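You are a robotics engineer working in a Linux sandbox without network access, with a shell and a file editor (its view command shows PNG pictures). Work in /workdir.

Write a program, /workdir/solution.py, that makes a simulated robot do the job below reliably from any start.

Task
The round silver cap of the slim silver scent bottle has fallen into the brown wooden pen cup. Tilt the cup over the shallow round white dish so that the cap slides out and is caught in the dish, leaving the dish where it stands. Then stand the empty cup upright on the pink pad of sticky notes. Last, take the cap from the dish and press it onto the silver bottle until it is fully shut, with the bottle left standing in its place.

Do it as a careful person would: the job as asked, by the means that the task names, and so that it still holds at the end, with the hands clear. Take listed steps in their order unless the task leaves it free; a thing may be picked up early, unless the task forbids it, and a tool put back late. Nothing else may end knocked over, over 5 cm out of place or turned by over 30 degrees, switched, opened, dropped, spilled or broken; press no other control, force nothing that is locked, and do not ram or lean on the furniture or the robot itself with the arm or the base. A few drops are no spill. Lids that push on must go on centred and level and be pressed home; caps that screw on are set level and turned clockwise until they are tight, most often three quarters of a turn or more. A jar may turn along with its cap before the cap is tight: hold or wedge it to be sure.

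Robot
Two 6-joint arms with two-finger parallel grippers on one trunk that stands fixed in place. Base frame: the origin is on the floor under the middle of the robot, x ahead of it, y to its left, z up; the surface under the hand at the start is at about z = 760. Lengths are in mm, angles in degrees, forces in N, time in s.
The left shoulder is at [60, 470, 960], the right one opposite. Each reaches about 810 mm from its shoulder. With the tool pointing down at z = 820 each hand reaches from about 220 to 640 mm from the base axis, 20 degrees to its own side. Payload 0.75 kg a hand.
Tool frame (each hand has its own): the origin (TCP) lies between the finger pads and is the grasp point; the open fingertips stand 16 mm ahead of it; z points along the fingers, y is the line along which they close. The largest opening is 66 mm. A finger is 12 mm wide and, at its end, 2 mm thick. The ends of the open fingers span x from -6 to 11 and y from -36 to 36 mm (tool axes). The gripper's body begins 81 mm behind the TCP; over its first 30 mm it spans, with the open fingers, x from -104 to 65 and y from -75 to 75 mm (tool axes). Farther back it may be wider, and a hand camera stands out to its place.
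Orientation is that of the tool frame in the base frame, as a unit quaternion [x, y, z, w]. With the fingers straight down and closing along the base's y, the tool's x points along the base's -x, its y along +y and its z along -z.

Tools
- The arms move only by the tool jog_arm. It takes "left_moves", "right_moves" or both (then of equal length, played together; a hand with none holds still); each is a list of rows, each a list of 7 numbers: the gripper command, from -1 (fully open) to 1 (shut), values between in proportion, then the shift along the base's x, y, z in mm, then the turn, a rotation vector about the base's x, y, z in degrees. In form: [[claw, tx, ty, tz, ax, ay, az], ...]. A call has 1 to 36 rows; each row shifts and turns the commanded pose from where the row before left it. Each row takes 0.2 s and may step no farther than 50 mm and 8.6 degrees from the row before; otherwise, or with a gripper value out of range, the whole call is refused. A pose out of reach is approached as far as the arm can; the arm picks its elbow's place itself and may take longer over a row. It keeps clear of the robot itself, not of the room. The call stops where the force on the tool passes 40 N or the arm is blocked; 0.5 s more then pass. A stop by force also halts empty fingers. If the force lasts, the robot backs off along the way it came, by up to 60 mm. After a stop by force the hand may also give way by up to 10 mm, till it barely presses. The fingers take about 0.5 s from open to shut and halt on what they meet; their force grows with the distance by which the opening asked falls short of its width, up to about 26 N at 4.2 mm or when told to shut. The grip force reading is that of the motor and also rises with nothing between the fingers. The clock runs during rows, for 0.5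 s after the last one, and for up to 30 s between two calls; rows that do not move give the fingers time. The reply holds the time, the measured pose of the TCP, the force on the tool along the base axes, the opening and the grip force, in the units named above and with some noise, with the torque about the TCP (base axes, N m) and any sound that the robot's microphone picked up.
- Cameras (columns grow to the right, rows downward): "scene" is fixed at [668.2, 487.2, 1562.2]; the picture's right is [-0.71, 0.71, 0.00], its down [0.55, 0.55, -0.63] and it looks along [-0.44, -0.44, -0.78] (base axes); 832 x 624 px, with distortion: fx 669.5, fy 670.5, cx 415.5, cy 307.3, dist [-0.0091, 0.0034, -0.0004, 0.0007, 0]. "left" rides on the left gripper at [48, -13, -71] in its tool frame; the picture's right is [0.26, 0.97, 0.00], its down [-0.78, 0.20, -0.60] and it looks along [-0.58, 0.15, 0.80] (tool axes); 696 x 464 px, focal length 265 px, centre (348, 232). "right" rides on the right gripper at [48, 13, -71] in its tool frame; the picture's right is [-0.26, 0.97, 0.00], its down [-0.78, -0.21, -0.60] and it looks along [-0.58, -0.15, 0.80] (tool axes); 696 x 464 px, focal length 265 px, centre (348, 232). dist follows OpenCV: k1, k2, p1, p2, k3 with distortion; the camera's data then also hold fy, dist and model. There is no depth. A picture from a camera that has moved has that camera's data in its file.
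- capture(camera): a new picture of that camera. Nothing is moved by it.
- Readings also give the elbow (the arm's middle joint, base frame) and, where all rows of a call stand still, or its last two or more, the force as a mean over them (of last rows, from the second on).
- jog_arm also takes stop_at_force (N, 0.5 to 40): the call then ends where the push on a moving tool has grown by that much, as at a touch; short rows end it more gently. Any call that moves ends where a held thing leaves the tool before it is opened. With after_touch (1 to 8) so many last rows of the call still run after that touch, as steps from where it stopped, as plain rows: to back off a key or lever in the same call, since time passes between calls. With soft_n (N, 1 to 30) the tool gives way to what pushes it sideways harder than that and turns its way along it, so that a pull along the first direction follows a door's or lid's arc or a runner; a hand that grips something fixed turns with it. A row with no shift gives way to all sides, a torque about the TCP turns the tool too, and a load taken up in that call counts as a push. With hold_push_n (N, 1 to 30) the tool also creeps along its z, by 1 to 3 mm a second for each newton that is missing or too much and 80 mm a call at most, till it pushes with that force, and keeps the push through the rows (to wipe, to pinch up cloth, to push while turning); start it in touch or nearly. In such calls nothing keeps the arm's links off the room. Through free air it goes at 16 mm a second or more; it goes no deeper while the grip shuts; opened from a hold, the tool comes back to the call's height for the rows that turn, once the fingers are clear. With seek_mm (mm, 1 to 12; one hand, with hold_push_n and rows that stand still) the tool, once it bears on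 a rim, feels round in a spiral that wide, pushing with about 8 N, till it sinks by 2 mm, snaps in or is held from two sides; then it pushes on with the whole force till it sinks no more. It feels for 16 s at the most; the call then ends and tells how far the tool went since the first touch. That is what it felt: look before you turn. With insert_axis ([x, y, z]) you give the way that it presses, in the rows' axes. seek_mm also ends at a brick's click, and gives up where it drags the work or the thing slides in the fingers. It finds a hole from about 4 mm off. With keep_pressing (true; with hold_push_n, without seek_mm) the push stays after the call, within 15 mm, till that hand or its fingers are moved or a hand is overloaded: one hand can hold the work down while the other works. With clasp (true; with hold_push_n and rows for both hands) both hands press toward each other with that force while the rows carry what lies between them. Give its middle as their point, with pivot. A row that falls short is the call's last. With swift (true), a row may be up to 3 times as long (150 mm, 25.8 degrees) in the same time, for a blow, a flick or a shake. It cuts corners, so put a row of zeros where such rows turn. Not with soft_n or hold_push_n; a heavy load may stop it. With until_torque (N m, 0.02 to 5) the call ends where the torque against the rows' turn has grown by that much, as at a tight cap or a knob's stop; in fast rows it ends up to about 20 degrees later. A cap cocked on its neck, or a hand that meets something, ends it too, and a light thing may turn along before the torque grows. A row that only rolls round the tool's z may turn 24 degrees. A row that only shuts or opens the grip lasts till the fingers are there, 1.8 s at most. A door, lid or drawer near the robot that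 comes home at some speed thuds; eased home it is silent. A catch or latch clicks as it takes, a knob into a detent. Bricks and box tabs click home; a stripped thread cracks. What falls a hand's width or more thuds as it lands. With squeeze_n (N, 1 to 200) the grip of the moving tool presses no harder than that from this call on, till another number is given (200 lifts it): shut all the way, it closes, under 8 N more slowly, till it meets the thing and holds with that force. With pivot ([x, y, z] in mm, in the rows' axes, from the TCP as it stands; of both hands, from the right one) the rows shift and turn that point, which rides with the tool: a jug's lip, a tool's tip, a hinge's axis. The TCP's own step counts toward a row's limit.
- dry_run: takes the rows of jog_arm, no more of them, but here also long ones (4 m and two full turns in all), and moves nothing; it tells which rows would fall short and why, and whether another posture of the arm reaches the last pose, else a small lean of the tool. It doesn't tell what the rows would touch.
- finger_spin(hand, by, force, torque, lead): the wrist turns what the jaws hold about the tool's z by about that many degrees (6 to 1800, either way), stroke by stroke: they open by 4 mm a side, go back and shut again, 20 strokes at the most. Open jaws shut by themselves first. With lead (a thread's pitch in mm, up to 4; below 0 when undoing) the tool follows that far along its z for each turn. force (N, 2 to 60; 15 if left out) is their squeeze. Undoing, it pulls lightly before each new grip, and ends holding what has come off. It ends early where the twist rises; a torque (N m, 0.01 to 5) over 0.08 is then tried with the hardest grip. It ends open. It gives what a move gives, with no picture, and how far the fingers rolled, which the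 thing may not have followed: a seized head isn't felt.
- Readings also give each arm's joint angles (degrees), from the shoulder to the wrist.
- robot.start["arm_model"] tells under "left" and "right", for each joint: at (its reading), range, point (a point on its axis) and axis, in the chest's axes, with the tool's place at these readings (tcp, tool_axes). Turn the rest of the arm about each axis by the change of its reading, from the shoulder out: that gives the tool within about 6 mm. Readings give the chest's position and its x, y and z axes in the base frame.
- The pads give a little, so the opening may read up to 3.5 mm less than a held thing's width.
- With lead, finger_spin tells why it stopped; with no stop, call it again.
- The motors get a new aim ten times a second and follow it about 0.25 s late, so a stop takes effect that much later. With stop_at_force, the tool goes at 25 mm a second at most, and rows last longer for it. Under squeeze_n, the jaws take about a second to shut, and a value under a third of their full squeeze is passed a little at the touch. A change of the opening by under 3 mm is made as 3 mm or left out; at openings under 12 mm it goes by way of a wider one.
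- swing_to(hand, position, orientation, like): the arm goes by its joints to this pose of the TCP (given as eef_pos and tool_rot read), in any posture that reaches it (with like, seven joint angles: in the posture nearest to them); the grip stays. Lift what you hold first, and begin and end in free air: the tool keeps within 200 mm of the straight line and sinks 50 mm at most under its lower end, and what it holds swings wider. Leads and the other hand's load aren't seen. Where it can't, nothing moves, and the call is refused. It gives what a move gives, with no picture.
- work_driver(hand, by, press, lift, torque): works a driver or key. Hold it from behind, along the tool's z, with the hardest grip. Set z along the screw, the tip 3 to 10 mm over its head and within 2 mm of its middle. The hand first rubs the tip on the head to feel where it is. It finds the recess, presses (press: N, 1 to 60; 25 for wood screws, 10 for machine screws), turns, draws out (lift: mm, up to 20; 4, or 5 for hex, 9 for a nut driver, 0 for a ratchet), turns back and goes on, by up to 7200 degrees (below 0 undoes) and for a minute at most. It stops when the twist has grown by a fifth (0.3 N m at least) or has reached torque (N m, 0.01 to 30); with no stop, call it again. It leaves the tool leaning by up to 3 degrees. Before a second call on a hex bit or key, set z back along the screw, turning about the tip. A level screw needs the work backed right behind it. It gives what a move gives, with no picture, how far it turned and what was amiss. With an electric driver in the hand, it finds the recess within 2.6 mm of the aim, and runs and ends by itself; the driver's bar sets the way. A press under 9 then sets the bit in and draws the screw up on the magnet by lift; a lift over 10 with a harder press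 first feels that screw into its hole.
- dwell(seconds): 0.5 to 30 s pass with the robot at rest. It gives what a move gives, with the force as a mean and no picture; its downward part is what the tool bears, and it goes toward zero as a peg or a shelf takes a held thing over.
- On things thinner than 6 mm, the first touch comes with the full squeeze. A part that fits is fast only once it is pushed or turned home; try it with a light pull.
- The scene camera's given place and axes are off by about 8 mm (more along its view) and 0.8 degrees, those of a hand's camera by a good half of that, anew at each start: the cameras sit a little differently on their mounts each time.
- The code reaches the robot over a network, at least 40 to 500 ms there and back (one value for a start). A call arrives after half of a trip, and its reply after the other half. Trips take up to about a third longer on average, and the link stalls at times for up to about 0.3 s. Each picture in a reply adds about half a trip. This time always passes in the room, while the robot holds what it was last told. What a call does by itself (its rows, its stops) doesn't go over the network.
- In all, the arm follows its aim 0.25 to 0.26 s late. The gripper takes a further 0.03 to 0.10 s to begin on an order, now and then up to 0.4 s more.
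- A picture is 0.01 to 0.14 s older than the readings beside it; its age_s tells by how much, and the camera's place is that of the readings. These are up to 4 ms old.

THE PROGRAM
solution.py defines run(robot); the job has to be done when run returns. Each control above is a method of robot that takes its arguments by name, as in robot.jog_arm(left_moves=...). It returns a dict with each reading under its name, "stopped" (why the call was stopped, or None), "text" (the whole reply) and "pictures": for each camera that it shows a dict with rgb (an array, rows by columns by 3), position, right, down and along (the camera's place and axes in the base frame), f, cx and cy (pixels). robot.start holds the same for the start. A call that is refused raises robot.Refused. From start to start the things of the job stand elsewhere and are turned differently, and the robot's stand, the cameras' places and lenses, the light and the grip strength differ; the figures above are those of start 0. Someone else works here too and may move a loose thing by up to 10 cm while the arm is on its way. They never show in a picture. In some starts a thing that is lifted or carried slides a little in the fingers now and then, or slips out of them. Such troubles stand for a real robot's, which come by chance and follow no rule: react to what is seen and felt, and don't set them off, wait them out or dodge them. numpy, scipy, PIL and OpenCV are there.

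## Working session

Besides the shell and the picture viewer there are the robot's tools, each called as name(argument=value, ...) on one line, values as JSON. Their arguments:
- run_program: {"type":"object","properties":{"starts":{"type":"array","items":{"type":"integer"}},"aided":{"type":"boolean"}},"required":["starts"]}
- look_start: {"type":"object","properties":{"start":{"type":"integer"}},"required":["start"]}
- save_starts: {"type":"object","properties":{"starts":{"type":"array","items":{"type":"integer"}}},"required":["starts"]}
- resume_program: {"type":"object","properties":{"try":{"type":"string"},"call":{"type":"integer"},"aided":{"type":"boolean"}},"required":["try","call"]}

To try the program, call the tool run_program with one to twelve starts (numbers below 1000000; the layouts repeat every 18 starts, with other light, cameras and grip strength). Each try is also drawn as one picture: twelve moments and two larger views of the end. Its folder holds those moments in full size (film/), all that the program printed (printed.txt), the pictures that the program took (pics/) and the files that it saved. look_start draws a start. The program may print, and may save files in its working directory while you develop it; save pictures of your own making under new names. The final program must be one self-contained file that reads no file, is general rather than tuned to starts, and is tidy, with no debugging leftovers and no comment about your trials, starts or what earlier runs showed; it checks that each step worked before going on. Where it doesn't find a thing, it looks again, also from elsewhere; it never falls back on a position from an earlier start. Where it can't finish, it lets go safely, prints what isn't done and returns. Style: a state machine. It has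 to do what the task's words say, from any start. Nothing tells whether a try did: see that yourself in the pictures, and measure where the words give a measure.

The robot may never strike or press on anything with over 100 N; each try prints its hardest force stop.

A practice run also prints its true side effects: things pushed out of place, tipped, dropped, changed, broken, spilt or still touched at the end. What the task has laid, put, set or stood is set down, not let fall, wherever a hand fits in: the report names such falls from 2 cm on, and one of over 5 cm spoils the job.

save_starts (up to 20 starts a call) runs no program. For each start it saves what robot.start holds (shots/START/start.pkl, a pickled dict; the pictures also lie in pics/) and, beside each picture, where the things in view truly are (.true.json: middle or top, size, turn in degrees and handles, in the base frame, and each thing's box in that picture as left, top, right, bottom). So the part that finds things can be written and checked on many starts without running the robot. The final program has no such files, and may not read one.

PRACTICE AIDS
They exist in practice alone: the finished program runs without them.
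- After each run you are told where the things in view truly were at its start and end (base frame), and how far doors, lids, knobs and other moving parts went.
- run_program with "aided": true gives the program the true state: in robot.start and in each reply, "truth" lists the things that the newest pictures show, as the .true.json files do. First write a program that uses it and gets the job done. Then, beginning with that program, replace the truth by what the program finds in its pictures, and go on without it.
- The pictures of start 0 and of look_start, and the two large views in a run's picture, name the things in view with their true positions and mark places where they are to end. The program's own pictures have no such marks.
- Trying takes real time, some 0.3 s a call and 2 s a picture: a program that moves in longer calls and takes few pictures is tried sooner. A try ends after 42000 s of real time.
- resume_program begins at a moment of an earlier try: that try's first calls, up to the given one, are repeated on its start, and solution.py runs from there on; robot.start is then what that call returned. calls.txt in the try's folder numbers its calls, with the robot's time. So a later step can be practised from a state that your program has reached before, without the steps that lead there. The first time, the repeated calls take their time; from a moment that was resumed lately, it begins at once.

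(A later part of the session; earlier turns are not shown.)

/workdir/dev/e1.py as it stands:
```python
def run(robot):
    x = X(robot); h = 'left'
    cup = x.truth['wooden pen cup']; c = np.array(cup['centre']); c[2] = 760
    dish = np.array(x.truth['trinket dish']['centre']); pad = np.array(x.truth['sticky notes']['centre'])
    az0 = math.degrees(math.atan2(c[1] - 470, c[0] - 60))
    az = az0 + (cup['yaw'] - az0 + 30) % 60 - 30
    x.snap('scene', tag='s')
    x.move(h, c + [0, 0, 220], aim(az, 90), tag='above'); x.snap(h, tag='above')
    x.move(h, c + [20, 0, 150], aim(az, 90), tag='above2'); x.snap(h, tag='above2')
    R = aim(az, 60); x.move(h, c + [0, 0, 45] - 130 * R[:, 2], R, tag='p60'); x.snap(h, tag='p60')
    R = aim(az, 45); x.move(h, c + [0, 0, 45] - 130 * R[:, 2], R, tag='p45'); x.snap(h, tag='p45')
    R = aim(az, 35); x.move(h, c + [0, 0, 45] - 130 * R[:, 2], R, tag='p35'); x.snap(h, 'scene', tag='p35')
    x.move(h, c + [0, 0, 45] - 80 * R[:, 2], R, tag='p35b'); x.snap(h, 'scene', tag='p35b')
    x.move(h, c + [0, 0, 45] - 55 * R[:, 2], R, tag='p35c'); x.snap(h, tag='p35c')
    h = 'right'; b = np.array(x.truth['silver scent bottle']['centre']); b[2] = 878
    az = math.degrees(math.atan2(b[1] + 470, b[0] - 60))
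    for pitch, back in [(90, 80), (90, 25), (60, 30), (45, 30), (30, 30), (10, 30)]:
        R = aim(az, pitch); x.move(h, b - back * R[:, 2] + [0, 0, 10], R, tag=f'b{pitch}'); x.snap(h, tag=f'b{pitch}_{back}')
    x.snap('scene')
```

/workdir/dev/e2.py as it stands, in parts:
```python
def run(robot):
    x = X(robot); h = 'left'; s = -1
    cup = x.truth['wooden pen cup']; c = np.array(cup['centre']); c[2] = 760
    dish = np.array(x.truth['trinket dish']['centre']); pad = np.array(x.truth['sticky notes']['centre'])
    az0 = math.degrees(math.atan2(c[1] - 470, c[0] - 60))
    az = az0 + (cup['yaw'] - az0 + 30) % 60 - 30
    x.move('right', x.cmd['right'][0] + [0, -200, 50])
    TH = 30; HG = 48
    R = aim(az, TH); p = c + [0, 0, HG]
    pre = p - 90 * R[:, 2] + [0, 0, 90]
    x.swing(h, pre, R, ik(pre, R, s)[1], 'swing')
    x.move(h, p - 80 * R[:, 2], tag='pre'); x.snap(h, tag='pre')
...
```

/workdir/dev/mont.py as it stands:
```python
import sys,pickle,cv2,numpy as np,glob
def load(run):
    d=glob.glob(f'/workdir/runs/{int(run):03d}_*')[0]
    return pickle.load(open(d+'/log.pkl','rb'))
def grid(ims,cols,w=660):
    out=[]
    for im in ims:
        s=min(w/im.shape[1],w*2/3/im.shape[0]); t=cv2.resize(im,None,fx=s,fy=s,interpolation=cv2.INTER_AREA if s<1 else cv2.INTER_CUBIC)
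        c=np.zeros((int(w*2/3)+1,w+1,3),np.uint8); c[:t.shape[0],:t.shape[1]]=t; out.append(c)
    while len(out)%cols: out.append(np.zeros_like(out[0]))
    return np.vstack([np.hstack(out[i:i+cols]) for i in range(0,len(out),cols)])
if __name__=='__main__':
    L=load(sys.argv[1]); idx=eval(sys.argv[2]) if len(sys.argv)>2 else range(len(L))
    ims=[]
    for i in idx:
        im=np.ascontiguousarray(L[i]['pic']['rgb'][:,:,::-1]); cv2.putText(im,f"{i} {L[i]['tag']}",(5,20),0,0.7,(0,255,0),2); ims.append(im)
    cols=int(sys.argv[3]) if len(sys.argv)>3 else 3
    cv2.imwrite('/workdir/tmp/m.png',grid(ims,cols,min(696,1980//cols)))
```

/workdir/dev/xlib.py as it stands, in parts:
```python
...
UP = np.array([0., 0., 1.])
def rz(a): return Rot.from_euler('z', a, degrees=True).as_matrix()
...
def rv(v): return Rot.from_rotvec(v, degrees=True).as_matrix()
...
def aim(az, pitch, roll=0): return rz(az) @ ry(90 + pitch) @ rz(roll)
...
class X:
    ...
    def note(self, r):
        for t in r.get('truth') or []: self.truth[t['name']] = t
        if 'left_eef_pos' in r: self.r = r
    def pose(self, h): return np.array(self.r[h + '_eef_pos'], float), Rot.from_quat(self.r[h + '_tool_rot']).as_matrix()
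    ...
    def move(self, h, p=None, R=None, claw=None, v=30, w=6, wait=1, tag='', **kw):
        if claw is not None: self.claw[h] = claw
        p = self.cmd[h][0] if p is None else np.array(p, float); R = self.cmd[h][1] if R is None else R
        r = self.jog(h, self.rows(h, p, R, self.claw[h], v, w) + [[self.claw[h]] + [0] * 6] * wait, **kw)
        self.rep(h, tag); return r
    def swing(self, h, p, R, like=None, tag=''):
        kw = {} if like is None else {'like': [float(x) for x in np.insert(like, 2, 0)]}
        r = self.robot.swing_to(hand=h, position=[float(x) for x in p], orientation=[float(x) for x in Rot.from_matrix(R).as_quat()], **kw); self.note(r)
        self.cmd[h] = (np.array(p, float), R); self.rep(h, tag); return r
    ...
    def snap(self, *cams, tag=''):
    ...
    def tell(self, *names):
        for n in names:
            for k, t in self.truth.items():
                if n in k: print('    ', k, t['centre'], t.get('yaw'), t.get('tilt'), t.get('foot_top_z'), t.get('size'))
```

View /workdir/tmp/m.png

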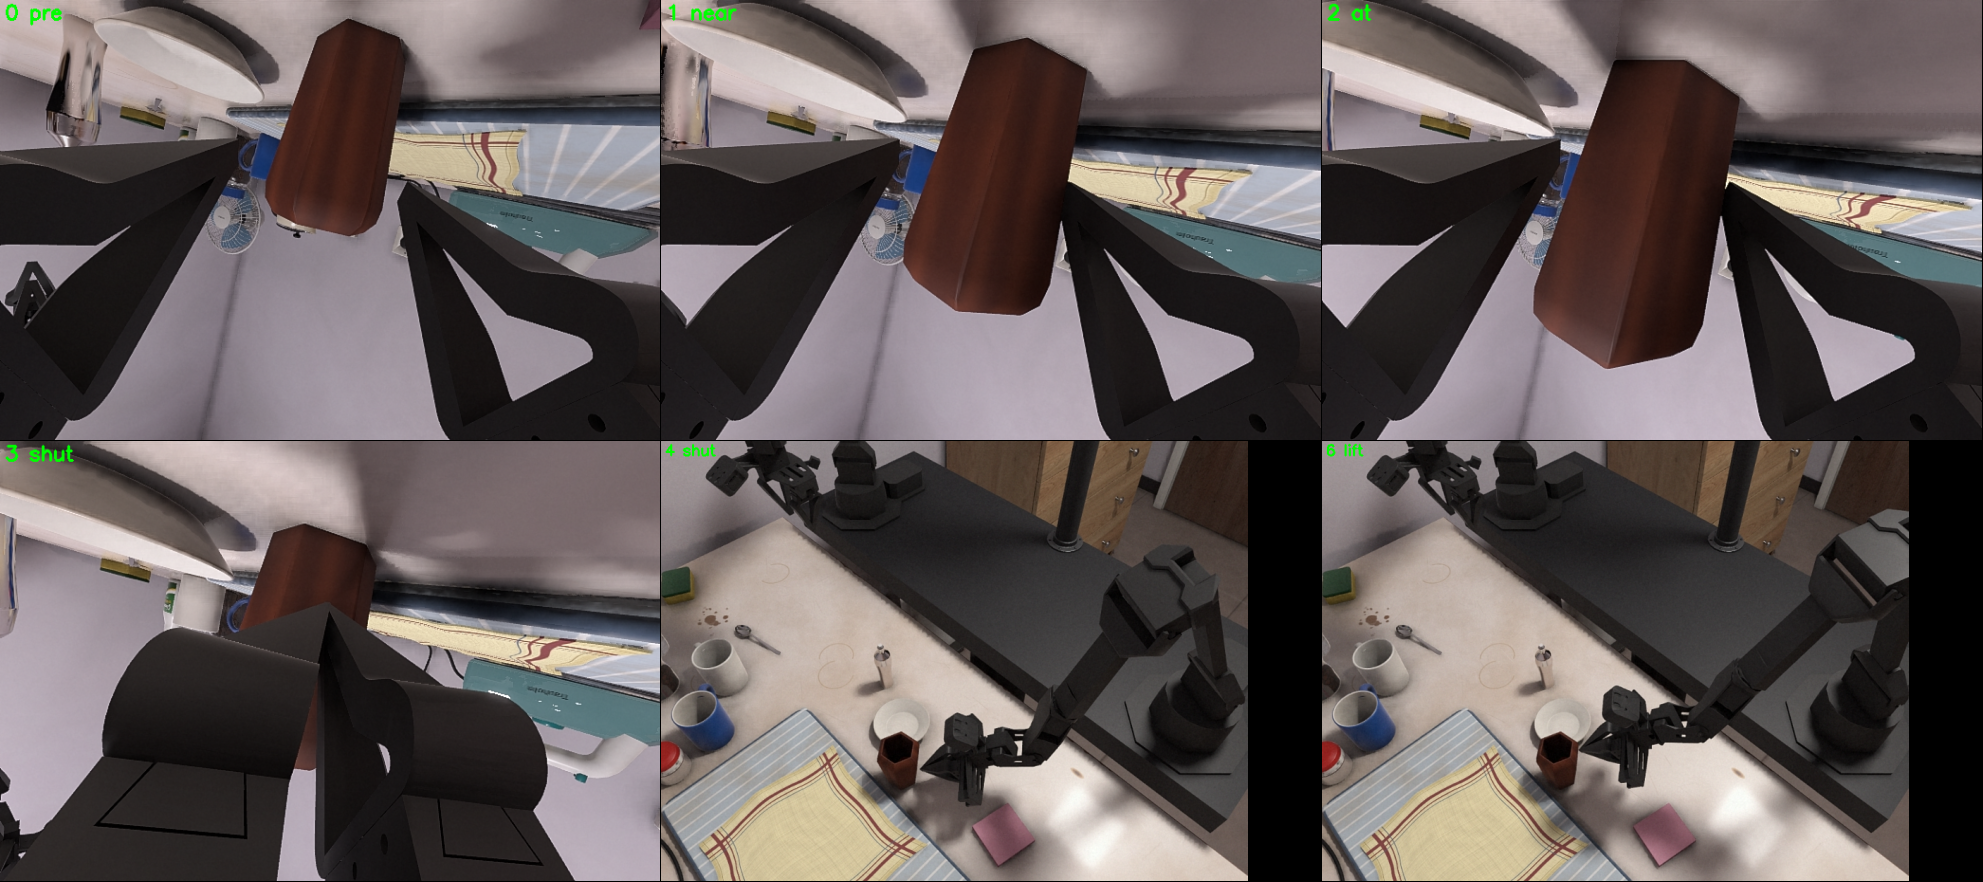

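```bash
cd /workdir; cat > dev/geo.py <<'E'
import sys; sys.path.insert(0,'/workdir/dev')
from xlib import *
from mont import load, grid
from scipy.optimize import least_squares

def project(pic, eye, R, P):
    X=(P-eye)@R; z=np.maximum(X[:,2],1); x=X[:,0]/z; y=X[:,1]/z
    if pic.get('dist') is not None:
        k1,k2,p1,p2,k3=pic['dist']; r2=x*x+y*y; g=1+r2*(k1+r2*(k2+r2*k3))
        x,y=x*g+2*p1*x*y+p2*(r2+2*x*x), y*g+p1*(r2+2*y*y)+2*p2*x*y
    return np.c_[pic['cx']-.5+pic['f']*x, pic['cy']-.5+pic.get('fy',pic['f'])*y]

def seg(a,b,n):
    t=(np.arange(n)+.5)/n; return a+(b-a)*t[:,None], np.tile((b-a)/np.linalg.norm(b-a),(n,1))
def prism(rings,sides,eye,n=8,phase=0,top_all=False,inner=None):
    a=phase+np.arange(sides+1)*2*np.pi/sides
    V=np.array([np.c_[r*np.cos(a),r*np.sin(a),np.full(sides+1,z)] for r,z in rings])
    K=len(rings); front=np.zeros((K+1,sides),bool)
    front[0]=eye[2]<rings[0][1]; front[K]=eye[2]>rings[-1][1]
    for k in range(K-1):
        nrm=np.cross(V[k,1:]-V[k,:-1],V[k+1,:-1]-V[k,:-1]); front[k+1]=((eye-V[k,:-1])*nrm).sum(1)>0
    P,T,S=[],[],[]
    for k in range(K):
        for j in range(sides):
            p,t=seg(V[k,j],V[k,j+1],n); P.append(p);T.append(t);S+=[front[k,j]!=front[k+1,j] or (top_all and k==K-1)]*n
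            if k<K-1:
                m=max(2,int(n*(rings[k+1][1]-rings[k][1])/35+.5)) if sides==6 else 1
                m=[20,3][k==K-2] if sides==6 and (k>=K-3) else 2
                p,t=seg(V[k,j],V[k+1,j],m); P.append(p);T.append(t);S+=[front[k+1,j]!=front[k+1,j-1]]*m
    if inner:
        v=np.c_[inner*np.cos(a),inner*np.sin(a),np.full(sides+1,rings[-1][1])]
        for j in range(sides):
            p,t=seg(v[j],v[j+1],n); P.append(p);T.append(t);S+=[eye[2]>rings[-1][1]+60]*n
    return np.vstack(P),np.vstack(T),np.array(S)
def revolved(prof,eye,rings,ns,nr=32,hollow=False):
    prof=np.array(prof,float); rho=np.hypot(eye[0],eye[1]); fe=np.arctan2(eye[1],eye[0])
    P,T,S=[],[],[]
    for k in range(len(prof)-1):
        if not ns[k]: continue
        (r0,z0),(r1,z1)=prof[k],prof[k+1]
        c=(r0+(r1-r0)/(z1-z0)*(eye[2]-z0))/rho
        for sg in(-1,1):
            f=fe+sg*np.arccos(np.clip(c,-1,1)); d=np.array([np.cos(f),np.sin(f),0])
            p,t=seg(d*r0+UP*z0,d*r1+UP*z1,ns[k]); P.append(p);T.append(t);S+=[abs(c)<1]*ns[k]
    a=fe+(np.arange(nr)+.5)*2*np.pi/nr
    for k in rings:
        r,z=prof[k]; P.append(np.c_[r*np.cos(a),r*np.sin(a),np.full(nr,z)]);T.append(np.c_[-np.sin(a),np.cos(a),0*a]);S+=[True]*nr
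    P=np.vstack(P);T=np.vstack(T);S=np.array(S)
    d=eye-P; d/=np.linalg.norm(d,axis=1)[:,None]
    Q=P[:,None]+d[:,None]*np.geomspace(.6,110,26)[None,:,None]
    S&=~(np.hypot(Q[...,0],Q[...,1])<np.interp(Q[...,2],prof[:,1],prof[:,0],left=-1,right=-1)-.1).any(1)
    return P,T,S
def circle(r,z,n):
    a=(np.arange(n)+.5)*2*np.pi/n
    return np.c_[r*np.cos(a),r*np.sin(a),np.full(n,z)],np.c_[-np.sin(a),np.cos(a),0*a],np.ones(n,bool)
def cat(*L): return tuple(np.concatenate([l[i] for l in L]) for i in range(3))
G=dict(c0=27.,cz0=0.,c1=38.5,cz1=93.,c2=33.,ci=30.,dr=55.,dz=23.,di=30.,diz=4.,
       b0=14.5,b1=13.,b2=17.3,bz2=80.,b3=16.,bz3=93.,b4=6.5,bz4=101.,bz5=112.,b6=3.8,b15=14.5)
def shapes(g):
    return {
     'wooden pen cup':lambda e:prism([(g['c0'],g['cz0']),(g['c1'],g['cz1']),(g['c2'],105)],6,e,inner=g['ci']),
     'sticky notes':lambda e:prism([(38*2**.5,0),(38*2**.5,10)],4,e,n=12,phase=np.pi/4,top_all=True),
     'trinket dish':lambda e:circle(g['dr'],g['dz'],72),
     'silver scent bottle':lambda e:revolved([(g['b0'],0),(g['b0'],8),(g['b1'],35),(g['b15'],58),(g['b2'],g['bz2']),(g['b3'],g['bz3']),(g['b4'],g['bz4']),(g['b4'],g['bz5']),(g['b6'],g['bz5']+.01),(g['b6'],118)],e,[0,5,7,9],[2,6,6,6,4,4,5,0,3],24)}
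def normals(pic,eye,R,P,T):
    u=project(pic,eye,R,P); t=project(pic,eye,R,P+.2*T)-u; t/=np.linalg.norm(t,axis=1)[:,None]+1e-9
    return u,np.c_[t[:,1],-t[:,0]]
def finger_mask(pic):
    if pic['rgb'].shape[1]>700: return np.zeros(pic['rgb'].shape[:2],bool)
    im=cv2.GaussianBlur(pic['rgb'],(0,0),1.5).astype(float); mx=im.max(2); mn=im.min(2)
    m=((mx<75)&(mx-mn<10+.12*mx)).astype(np.uint8); m=cv2.morphologyEx(m,cv2.MORPH_OPEN,np.ones((5,5)))
    n,lab,st,_=cv2.connectedComponentsWithStats(m); keep=np.r_[False,st[1:,4]>15000]
    return cv2.dilate(keep[lab].astype(np.uint8),np.ones((11,11)))>0
def search(img,u,n,reach):
    o=np.arange(-reach-1,reach+1.01,.5); t=np.c_[-n[:,1],n[:,0]]
    pr=0
    for k in(-1,0,1):
        q=(u[:,None]+n[:,None]*o[None,:,None]+k*t[:,None]).astype(np.float32)
        pr=pr+cv2.remap(img,q[...,0],q[...,1],cv2.INTER_CUBIC,borderMode=cv2.BORDER_REPLICATE)/3
    g=np.linalg.norm(pr[:,2:]-pr[:,:-2],axis=2); o=o[1:-1]
    pk=(g[:,1:-1]>=g[:,2:])&(g[:,1:-1]>g[:,:-2])
    sc=np.sqrt(g[:,1:-1])*pk*np.exp(-.5*(o[1:-1]/reach*1.5)**2); i=sc.argmax(1)+1; r=np.arange(len(u))
    a,b,c=g[r,i-1],g[r,i],g[r,i+1]
    return o[i]+.25*(a-c)/np.minimum(a-2*b+c,-1e-6)*(sc.max(1)>0), b*(sc.max(1)>0)
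class Shot:
    def __init__(s,pic,truth,read=None,cam='',tag=''):
        s.pic=pic; s.read=read; s.cam=cam; s.tag=tag; s.eye0=np.array(pic['position'],float); R=np.c_[pic['right'],pic['down'],pic['along']]; s.R0=Rot.from_matrix(R).as_matrix()
        s.x=np.zeros(6); s.img=cv2.GaussianBlur(pic['rgb'].astype(np.float32),(0,0),.8); s.mask=finger_mask(pic)
        s.obj={t['name']:(np.array([*t['centre'][:2],t['foot_top_z'][0]]),rz(t['yaw'])) for t in truth if t['name'] in shapes(G) and t['tilt']==0}
    def pose(s,x=None):
        x=s.x if x is None else x
        return s.eye0+x[:3], rv(x[3:])@s.R0
    def pts(s,g=G,eye=None):
        eye=s.pose()[0] if eye is None else eye; sh=shapes(g); out=[]
        for k,(p,R) in s.obj.items():
            P,T,S=sh[k]((eye-p)@R); out.append((P@R.T+p,T@R.T,S))
        s.names=np.concatenate([[k]*len(o[0]) for k,o in zip(s.obj,out)])
        return cat(*out)
    def ok(s,u,P):
        H,W=s.mask.shape; eye,R=s.pose(); k=(u[:,0]>3)&(u[:,0]<W-4)&(u[:,1]>3)&(u[:,1]<H-4)&((P-eye)@R[:,2]>20)
        k[k]&=~s.mask[u[k,1].astype(int),u[k,0].astype(int)]; return k
    def match(s,reach,g=G):
        P,T,S=s.pts(g); u,n=normals(s.pic,*s.pose(),P,T); S=S&s.ok(u,P)
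        d,w=search(s.img,u[S],n[S],reach); s.S=S; s.tg=u[S]+n[S]*d[:,None]; s.n=n[S]; s.w=np.sqrt(w/(w+8)); s.P=P[S]; s.d=d
    def coarse(s,rng=40):
        gx=cv2.Sobel(s.img,cv2.CV_32F,1,0)/8; gy=cv2.Sobel(s.img,cv2.CV_32F,0,1)/8
        gx[s.mask]=0; gy[s.mask]=0
        xx=(gx*gx).sum(2); yy=(gy*gy).sum(2); xy=(gx*gy).sum(2); m=xx+yy+16
        A=cv2.GaussianBlur(np.dstack([(xx-yy)/m,2*xy/m]),(0,0),2)
        P,T,S=s.pts(); u,n=normals(s.pic,*s.pose(),P,T); S=S&s.ok(u,P)
        A=np.pad(A,((rng,rng),(rng,rng),(0,0))); c=[]
        for nm in s.obj:
            k=S&(s.names==nm)
            if k.sum()<15: continue
            sc=sum(A[int(b):int(b)+2*rng+1,int(a):int(a)+2*rng+1]@np.array([x*x-y*y,2*x*y]) for (a,b),(x,y) in zip(u[k]+.5,n[k]))
            j=np.unravel_index(sc.argmax(),sc.shape); c.append((P[k][::4],u[k][::4]+[j[1]-rng,j[0]-rng]))
        PP=np.vstack([a for a,b in c]); uu=np.vstack([b for a,b in c])
        s.x=least_squares(lambda x:np.r_[(project(s.pic,*s.pose(x),PP)-uu).ravel()/6,x[:3]/3,x[3:]/1],s.x,loss='cauchy').x
    def fit(s,reaches=(10,8,6,4,3,2,2),g=G):
        for r in reaches:
            s.match(r,g)
            s.x=least_squares(lambda x:np.r_[((project(s.pic,*s.pose(x),s.P)-s.tg)*s.n).sum(1)*s.w/(r/4),s.x[:0],x[:3]/30,x[3:]/10],s.x,loss='cauchy').x
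    def draw(s,g=G,z=1):
        im=cv2.resize(np.ascontiguousarray(s.pic['rgb'][:,:,::-1]),None,fx=z,fy=z,interpolation=cv2.INTER_CUBIC)
        P,T,S=s.pts(g); u=project(s.pic,*s.pose(),P); S=S&s.ok(u,P)
        for a in u[S]: cv2.circle(im,tuple(((a+.5)*z*16-8).astype(int)),12 if z==1 else 20,(0,255,0),-1,cv2.LINE_AA,4)
        cv2.putText(im,s.tag,(5,20),0,.7,(0,255,255),2)
        return im
    def tcp_err(s):
        tcp=np.array(s.read[s.cam+'_eef_pos']); return s.eye0+s.x[:3]+rv(s.x[3:])@(tcp-s.eye0)-tcp
E
cat > dev/g1.py <<'E'
from geo import *
np.set_printoptions(suppress=True,linewidth=200)
L=load(3); tr=L[0]['truth']
S=[Shot(l['pic'],tr,l['read'],l['cam'],l['tag']) for l in L if l['cam']!='scene'][:12]
for s in S:
    s.coarse(); s.fit()
    print(s.tag,s.x.round(1),s.tcp_err().round(1),np.median(abs(s.d)).round(2),s.read[s.cam+'_joint angles'])
pickle.dump([s.x for s in S],open('/workdir/tmp/x3.pkl','wb'))
cv2.imwrite('/workdir/tmp/m.png',grid([s.draw() for s in S[::2]],3))
E
cd dev; time python3 g1.py
```

```text
above [ 3.7  3.7  0.7 -0.9 -1.6  1.1] [6.2 3.4 2.3] 0.46 [34.3, 23.3, 0.0, 73.0, 0.6, 84.2, -12.5]
above2 [ 1.7 -5.4  4.9  1.3 -0.6  2.3] [ 3.4 -2.   4.8] 0.6 [33.0, 29.4, 0.0, 75.9, 0.6, 74.4, -13.9]
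p60 [ 0.   2.1  4.7 -0.2 -0.9  1.3] [1.7 3.3 5.9] 0.55 [27.7, 2.5, 0.0, 122.6, 20.6, 29.8, -35.3]
p45 [ 1.7  5.  -1.3  0.3  0.2  0.5] [ 2.1  5.7 -1.8] 0.56 [22.4, -0.7, 0.0, 139.7, 90.1, 17.9, -108.0]
p35 [-1.4  3.8 -1.6  0.8  0.5 -0.4] [-1.9  3.3 -3. ] 0.6 [18.2, 2.0, 0.0, 148.5, 130.5, 32.3, -153.0]
p35b [ 3.9  2.9 -7.5 -0.8  1.5 -1.5] [ 2.4  1.1 -8.6] 0.75 [22.5, 13.1, 0.0, 142.2, 141.1, 33.4, -160.6]
p35c [ 0.7  0.5 -6.6  0.8  2.  -0.4] [ 0.2  0.  -9.8] 0.57 [24.2, 18.1, 0.0, 138.2, 144.4, 33.8, -162.7]
b90_80 [-6.4 -7.1 -5.5  1.3  0.4  0.7] [-7.3 -5.  -4.9] 0.71 [56.0, 41.0, 0.0, 47.5, 1.1, 93.5, -0.1]
b90_25 [ -6.5  -6.8 -10.4   1.5  -0.7   0.9] [-6.1 -4.5 -9.1] 0.61 [56.0, 40.6, 0.0, 57.4, 1.1, 83.3, -0.2]
b60_30 [ -4.1  -6.4 -12.7   1.4  -0.5  -0.1] [ -3.6  -5.5 -10.8] 0.55 [55.7, 19.9, 0.0, 97.8, 2.8, 34.3, -3.0]
b45_30 [ -0.9  -5.3 -14.2   1.   -1.3  -0.4] [ -0.   -5.3 -11.8] 0.54 [55.8, 15.7, 0.0, 112.2, 10.7, 9.1, -10.9]
b30_30 [  0.8  -5.8 -12.6   0.5  -1.3  -0.6] [  1.8  -6.2 -10.8] 0.47 [55.8, 15.4, 0.0, 115.3, 33.2, 2.7, -34.0]
real	0m1.775s
user	0m1.778s
sys	0m0.152s
```

View /workdir/tmp/m.png

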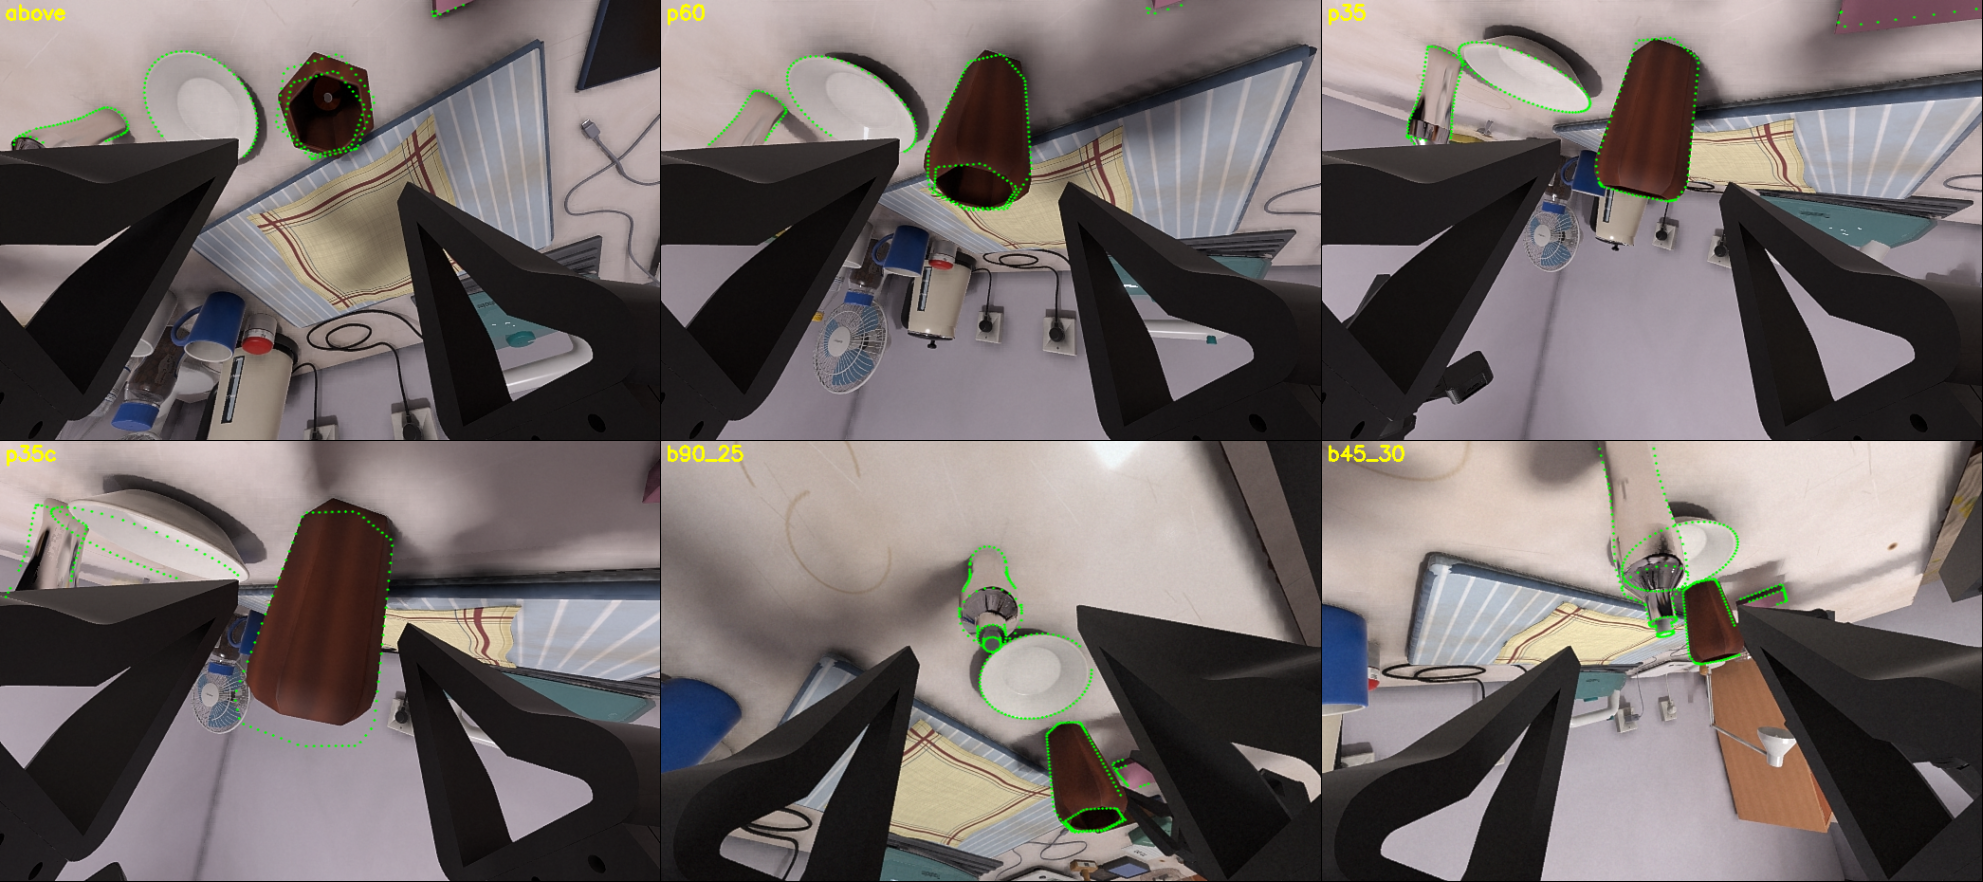

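```bash
cd /workdir/dev; sed -i "s/6,e,inner=g\['ci'\])/6,e,inner=g['ci'],phase=np.radians(g['cph']))/; s/^G=dict(/G=dict(cph=0.,/" geo.py
cat > g2.py <<'E'
from geo import *
np.set_printoptions(suppress=True,linewidth=200)
L=load(3); tr=L[0]['truth']
S=[Shot(l['pic'],tr,l['read'],l['cam'],l['tag']) for l in L if l['cam']!='scene'][:12]
s=S[0]; s.coarse()
for ph in range(-30,30,5):
    G['cph']=ph; s.fit((6,4,3,2)); s.match(3); print(ph,np.mean(np.minimum(abs(s.d[s.names[s.S]=='wooden pen cup']),1.5)).round(2))
E
python3 g2.py
```

```text
-30 0.72
-25 0.88
-20 0.88
-15 0.97
-10 0.95
-5 0.86
0 0.96
5 0.9
10 1.01
15 0.94
20 0.94
25 0.91
```

```bash
cd /workdir/dev; cat > g2.py <<'E'
from geo import *
np.set_printoptions(suppress=True,linewidth=200)
G['cph']=-30
L=load(3); tr=L[0]['truth']
S=[Shot(l['pic'],tr,l['read'],l['cam'],l['tag']) for l in L if l['cam']!='scene'][:12]
for s0 in [16,12,15,8,14,18,3,9]:
    d=pickle.load(open(f'/workdir/shots/{s0}/start.pkl','rb')); S.append(Shot(d['pictures']['scene'],json.load(open(f'/workdir/shots/{s0}/pics/000_scene.true.json'))['things'],None,'scene',f's{s0}'))
for s in S: s.coarse(); s.fit()
keys=list(G)
keys.remove('cz0');keys.remove('di');keys.remove('diz')
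g0=dict(G)
for it,r in enumerate([6,5,4,3,3,2,2,2]):
    for s in S: s.fit((r,r),G); s.match(r,G); s.eye=s.pose()[0]
    def res(v):
        g=dict(G); g.update(zip(keys,v[:len(keys)])); out=[(v[:len(keys)]-[g0[k] for k in keys])/5]
        for i,s in enumerate(S):
            x=v[len(keys)+6*i:][:6]; P=s.pts(g,s.eye)[0][s.S]
            out+=[((project(s.pic,*s.pose(x),P)-s.tg)*s.n).sum(1)*s.w/(r/4),x[:3]/30,x[3:]/10]
        return np.concatenate(out)
    v=np.r_[[G[k] for k in keys],np.concatenate([s.x for s in S])]
    r0=res(v); w=1/np.sqrt(1+r0**2); J=np.zeros((len(r0),len(v))); nk=len(keys)
    for j in range(nk): d=np.zeros(len(v)); d[j]=1e-3; J[:,j]=(res(v+d)-r0)/1e-3
    ends=np.cumsum([nk]+[len(s.tg)+6 for s in S])
    for j in range(6):
        d=np.zeros(len(v)); d[nk+j::6]=1e-3; c=(res(v+d)-r0)/1e-3
        for i in range(len(S)): J[ends[i]:ends[i+1],nk+6*i+j]=c[ends[i]:ends[i+1]]
    v=v-np.linalg.lstsq(J*w[:,None],r0*w,rcond=None)[0]
    G.update(zip(keys,v[:nk]))
    for i,s in enumerate(S): s.x=v[nk+6*i:][:6]
print({k:round(float(v),2) for k,v in G.items()})
for s in S: print(s.tag,s.x.round(1),s.tcp_err().round(1) if s.read else '',np.median(abs(s.d)).round(2))
json.dump(G,open('/workdir/tmp/G.json','w')); pickle.dump([s.x for s in S],open('/workdir/tmp/x3.pkl','wb'))
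def crop(s,name,z,sz=490):
    im=s.draw(G,z); p=s.obj[name][0]+[0,0,{'s':95,'w':52,'t':12}[name[0]]]; u=(project(s.pic,*s.pose(),p[None])[0]*z).astype(int)
    im=np.pad(im,((sz,sz),(sz,sz),(0,0))); return im[u[1]+sz//2:u[1]+sz//2+sz,u[0]+sz//2:u[0]+sz//2+sz]
c,b,d='wooden pen cup','silver scent bottle','trinket dish'
cv2.imwrite('/workdir/tmp/m.png',np.vstack([np.hstack([crop(S[1],c,2),crop(S[2],c,2),crop(S[6],c,2),crop(S[13],c,4)]),np.hstack([crop(S[8],b,4),crop(S[9],b,3),crop(S[10],b,3),crop(S[12],b,5)])]))
E
time python3 g2.py
```

```text
{'cph': -29.97, 'c0': 27.79, 'cz0': 0.0, 'c1': 38.43, 'cz1': 92.62, 'c2': 28.95, 'ci': 28.18, 'dr': 53.83, 'dz': 22.43, 'di': 30.0, 'diz': 4.0, 'b0': 13.72, 'b1': 12.58, 'b2': 17.31, 'bz2': 74.2, 'b3': 15.47, 'bz3': 91.22, 'b4': 6.37, 'bz4': 101.72, 'bz5': 113.39, 'b6': 4.52, 'b15': 14.92}
above [ 0.6 -1.3 -1.5 -0.3 -2.2  1.2] [ 3.8 -0.9  0.4] 0.25
above2 [ 3.6 -3.2  1.   0.4 -0.8  1.6] [ 5.3 -1.5  1.5] 0.41
p60 [ 0.8 -0.1  1.2 -0.4 -1.4  0.9] [2.5 0.6 3. ] 0.29
p45 [-2.2  2.8  2.   1.2  0.   1.2] [-1.2  4.5  1. ] 0.23
p35 [-5.9  2.5  1.1  1.1  1.2  0.5] [-5.5  3.1 -1.5] 0.27
p35b [-5.9  2.3  1.4  1.   1.6  0.3] [-5.8  2.7 -1.4] 0.28
p35c [-6.3  1.9  1.3  1.   1.6  0.3] [-6.2  2.3 -1.6] 0.26
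b90_80 [-4.6 -7.  -7.5  1.6  0.7  0.9] [-6.  -4.5 -7. ] 0.25
b90_25 [-4.8 -6.9 -7.7  1.5  0.5  0.7] [-5.8 -4.6 -7.1] 0.37
b60_30 [ -3.   -5.4 -11.5   1.2  -0.3  -0. ] [ -2.7  -4.6 -10. ] 0.36
b45_30 [  0.   -4.8 -10.1   0.7  -0.3  -0.5] [ 0.7 -5.1 -8.9] 0.31
b30_30 [  1.4  -5.  -12.6   0.6  -0.9  -0.7] [  2.3  -5.5 -11.1] 0.38
s16 [  2.4   6.2 -14.8   0.5   0.9   0.7]  0.3
s12 [10.9 -8.2  3.2  0.1  0.3  0.4]  0.26
s15 [-2.3 -2.9 -6.2  0.2  0.2  1. ]  0.27
s8 [-3.6 -3.5  6.4 -0.4 -0.5  1.3]  0.31
s14 [12.3  3.1  9.8  0.3  0.3  0.1]  0.32
s18 [  1.2   2.7 -17.8   0.9  -0.9   0.1]  0.3
s3 [10.8 -2.7 -5.6 -0.2  0.8 -0.1]  0.39
s9 [ 13.    2.  -18.   -0.1   0.7  -0.2]  0.36
real	0m11.059s
user	0m11.872s
sys	0m0.392s
```

View /workdir/tmp/m.png

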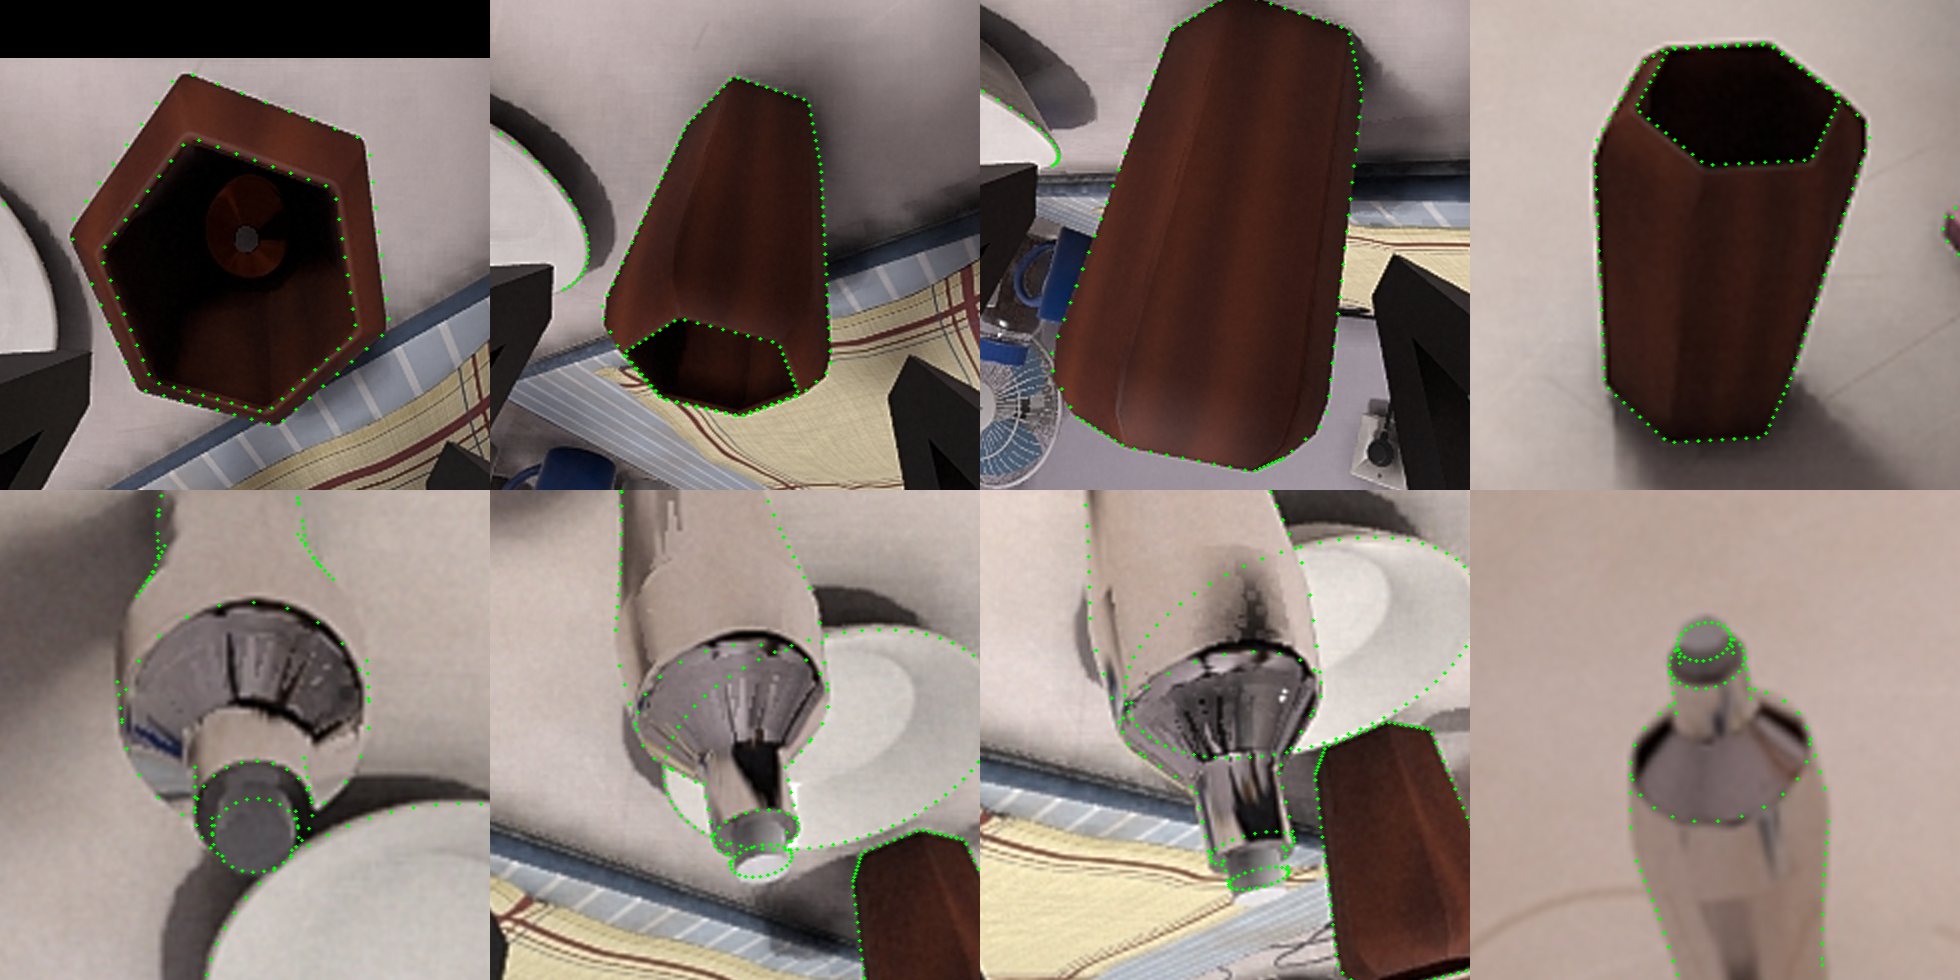

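```bash
cd /workdir; cat > dev/e3.py <<'E'
def run(robot):
    x = X(robot)
    for h, y in (('left', 330), ('right', -200)):
        x.move(h, [400, y, 960], aim(0, 90) if h == 'right' else aim(0, 90))
    for h, y in (('left', 330), ('right', -200)):
        x.move(h, [380, y, 900], aim(0, 100) if h == 'right' else aim(0, 100))
    for c in (-1, -0.6, -0.2, 0.25, 0.6):
        for h in ('left', 'right'):
            x.move(h, claw=c, wait=2); x.snap(h, tag=str(c))
E
cat dev/xlib.py dev/e3.py > solution.py
```

```text
(no output)
```

run_program(starts=[3], aided=true)

```text
start 3: the program ran to its end; ended at 22 s after 24 calls; force stops 0; side effects: none; picture: runs/005_start3/film.png
truly, at the start (base frame, mm): wooden pen cup middle [423.0, 146.0, 812.0], turned -28.0 degrees; trinket dish middle [466.0, -8.0, 772.0], turned 115.0 degrees; sticky notes middle [443.0, 295.0, 765.0], turned -96.0 degrees; silver scent bottle middle [471.0, -178.0, 819.0], turned -50.0 degrees; silver bottle cap middle [423.0, 146.0, 787.0], turned -29.0 degrees
truly, at the end (base frame, mm): wooden pen cup middle [423.0, 146.0, 812.0], turned -28.0 degrees; trinket dish middle [466.0, -8.0, 772.0], turned 115.0 degrees; sticky notes middle [443.0, 295.0, 765.0], turned -96.0 degrees; silver scent bottle middle [471.0, -178.0, 819.0], turned -50.0 degrees; silver bottle cap middle [423.0, 146.0, 787.0], turned -29.0 degrees; mobile phone middle [625.0, 375.0, 765.0], turned 76.0 degrees; power bank middle [615.0, 475.0, 771.0], turned 108.0 degrees; teaspoon middle [590.0, -420.0, 767.0], turned -78.0 degrees; mug middle [695.0, -380.0, 807.0], turned -80.0 degrees; index card middle [595.0, 605.0, 761.0], turned -82.0 degrees; grey lead plug middle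 [741.0, 338.0, 763.0], turned 113.0 degrees; mug middle [765.0, -280.0, 807.0], turned -125.0 degrees; index card middle [691.0, 592.0, 761.0], turned -92.0 degrees
 left t 2.8 p [398.3 328.5 965.7] err [-1.7 -1.5  5.7] [-0.7 -0.3 -0. ] q [ 22.4   3.7 103.8   0.6  72.   22.2] F [1.9, -2.3, 7.3] w 66.0 0.0 {}
 right t 5.0 p [ 398.4 -200.7  966.5] err [-1.6 -0.7  6.5] [ 0.7 -0.2  0.3] q [38.3 15.6 87.3  0.4 76.6 37.9] F [1.4, 1.2, 5.9] w 66.0 0.0 {}
 left t 6.3 p [378.7 328.6 907.9] err [-1.3 -1.4  7.9] [-0.8 -0.6  0.1] q [ 21.6  10.3 107.4   4.4  70.9  19.7] F [2.4, -1.7, 7.2] w 66.0 0.0 {}
 right t 7.7 p [ 377.8 -200.7  906.8] err [-2.2 -0.7  6.8] [ 0.5 -0.6 -0. ] q [37.4 21.1 91.3  6.4 74.9 35.2] F [1.9, 1.4, 6.2] w 66.0 0.0 {}
 left t 8.9 p [378.6 328.5 907.8] err [-1.4 -1.5  7.8] [-0.8 -0.6  0.1] q [ 21.6  10.3 107.4   4.4  70.9  19.7] F [2.0, -1.9, 6.5] w 66.0 0.1 {}
 right t 10.3 p [ 377.8 -200.7  906.8] err [-2.2 -0.7  6.8] [ 0.6 -0.6 -0. ] q [37.4 21.1 91.3  6.4 74.9 35.2] F [2.2, 2.0, 6.0] w 66.0 0.1 {}
 left t 11.8 p [378.3 328.6 906.8] err [-1.7 -1.4  6.8] [-0.7 -0.4  0.1] q [ 21.6  10.5 107.4   4.4  70.9  19.7] F [-2.7, 0.4, 3.0] w 52.9 0.0 {}
 right t 13.3 p [ 377.8 -200.5  906.6] err [-2.2 -0.5  6.6] [ 0.8 -0.5  0.2] q [37.3 21.1 91.4  6.6 74.8 34.9] F [2.0, 2.4, 5.5] w 52.9 0.1 {}
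 left t 14.6 p [378.5 328.9 906.8] err [-1.5 -1.1  6.8] [-0.9 -0.2 -0. ] q [ 21.4  10.5 107.4   4.6  70.9  19.5] F [0.8, -1.9, 5.2] w 40.0 0.1 {}
 right t 16.1 p [ 377.5 -200.7  904.8] err [-2.5 -0.7  4.8] [ 0.4 -0.2 -0.2] q [37.3 21.4 91.4  6.6 74.9 35.2] F [-7.7, -4.8, 0.2] w 40.0 0.0 {}
 left t 17.6 p [378.1 329.  905.9] err [-1.9 -1.   5.9] [-0.8 -0.1 -0. ] q [ 21.4  10.6 107.4   4.6  71.   19.5] F [-7.5, 2.3, 0.7] w 25.1 0.0 {}
 right t 19.2 p [ 377.5 -200.7  904.8] err [-2.5 -0.7  4.8] [ 0.4 -0.2 -0.2] q [37.3 21.4 91.4  6.6 74.9 35.2] F [0.1, -0.3, 3.1] w 25.1 0.1 {}
 left t 20.5 p [378.5 328.9 905.8] err [-1.5 -1.1  5.8] [-0.9 -0.2  0.1] q [ 21.4  10.6 107.4   4.6  70.9  19.5] F [3.8, -1.6, 5.2] w 13.1 0.0 {}
 right t 22.0 p [ 377.5 -200.7  904.8] err [-2.5 -0.7  4.8] [ 0.4 -0.2 -0.2] q [37.3 21.4 91.4  6.6 74.9 35.2] F [0.3, 0.2, 3.3] w 13.1 0.0 {}
```

```bash
cd /workdir/dev; cat > g3.py <<'E'
from geo import *
L=load(5)
ims=[]
for i in [0,6,1,7]:
    l=L[i]; im=l['pic']['rgb'][:,:,::-1]; im=(255*(im/255.)**.55).astype(np.uint8)
    c=cv2.resize(im[110:330,185:515],None,fx=3,fy=3,interpolation=cv2.INTER_CUBIC)
    h=l['cam']; R=Rot.from_quat(l['read'][h+'_tool_rot']).as_matrix(); p=np.array(l['read'][h+'_eef_pos']); w=l['read'][h+'_gripper_width']
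    pic=l['pic']; C=np.c_[pic['right'],pic['down'],pic['along']]
    print((pic['position']-p)@R, (R.T@C).round(4).T)
    for sy in(-1,1):
        for xx,zz in((-6,16),(11,16),(0,0)):
            u=project(pic,pic['position'],C,(p+R@[xx,sy*w/2,zz])[None])[0]; cv2.circle(c,tuple(((u-[185,110]+.5)*3).astype(int)),3,(0,255,0),-1)
    ims.append(c)
cv2.imwrite('/workdir/tmp/m.png',np.vstack([np.hstack(ims[:2]),np.hstack(ims[2:])]))
E
python3 g3.py
```

```text
[ 48.7060059 -13.1505127 -71.223023 ] [[ 2.544e-01  9.671e-01  8.000e-04]
 [-7.758e-01  2.045e-01 -5.969e-01]
 [-5.774e-01  1.513e-01  8.024e-01]]
[ 48.75440447 -13.14137686 -71.42242126] [[ 0.2554  0.9668  0.0011]
 [-0.7755  0.2056 -0.5969]
 [-0.5774  0.1516  0.8022]]
[ 48.08641989  11.15526951 -71.80073944] [[-0.2553  0.9668  0.0017]
 [-0.7756 -0.2038 -0.5974]
 [-0.5772 -0.154   0.802 ]]
[ 48.20691093  10.92253432 -71.88777353] [[-2.570e-01  9.664e-01 -6.000e-04]
 [-7.754e-01 -2.067e-01 -5.967e-01]
 [-5.769e-01 -1.529e-01  8.025e-01]]
```

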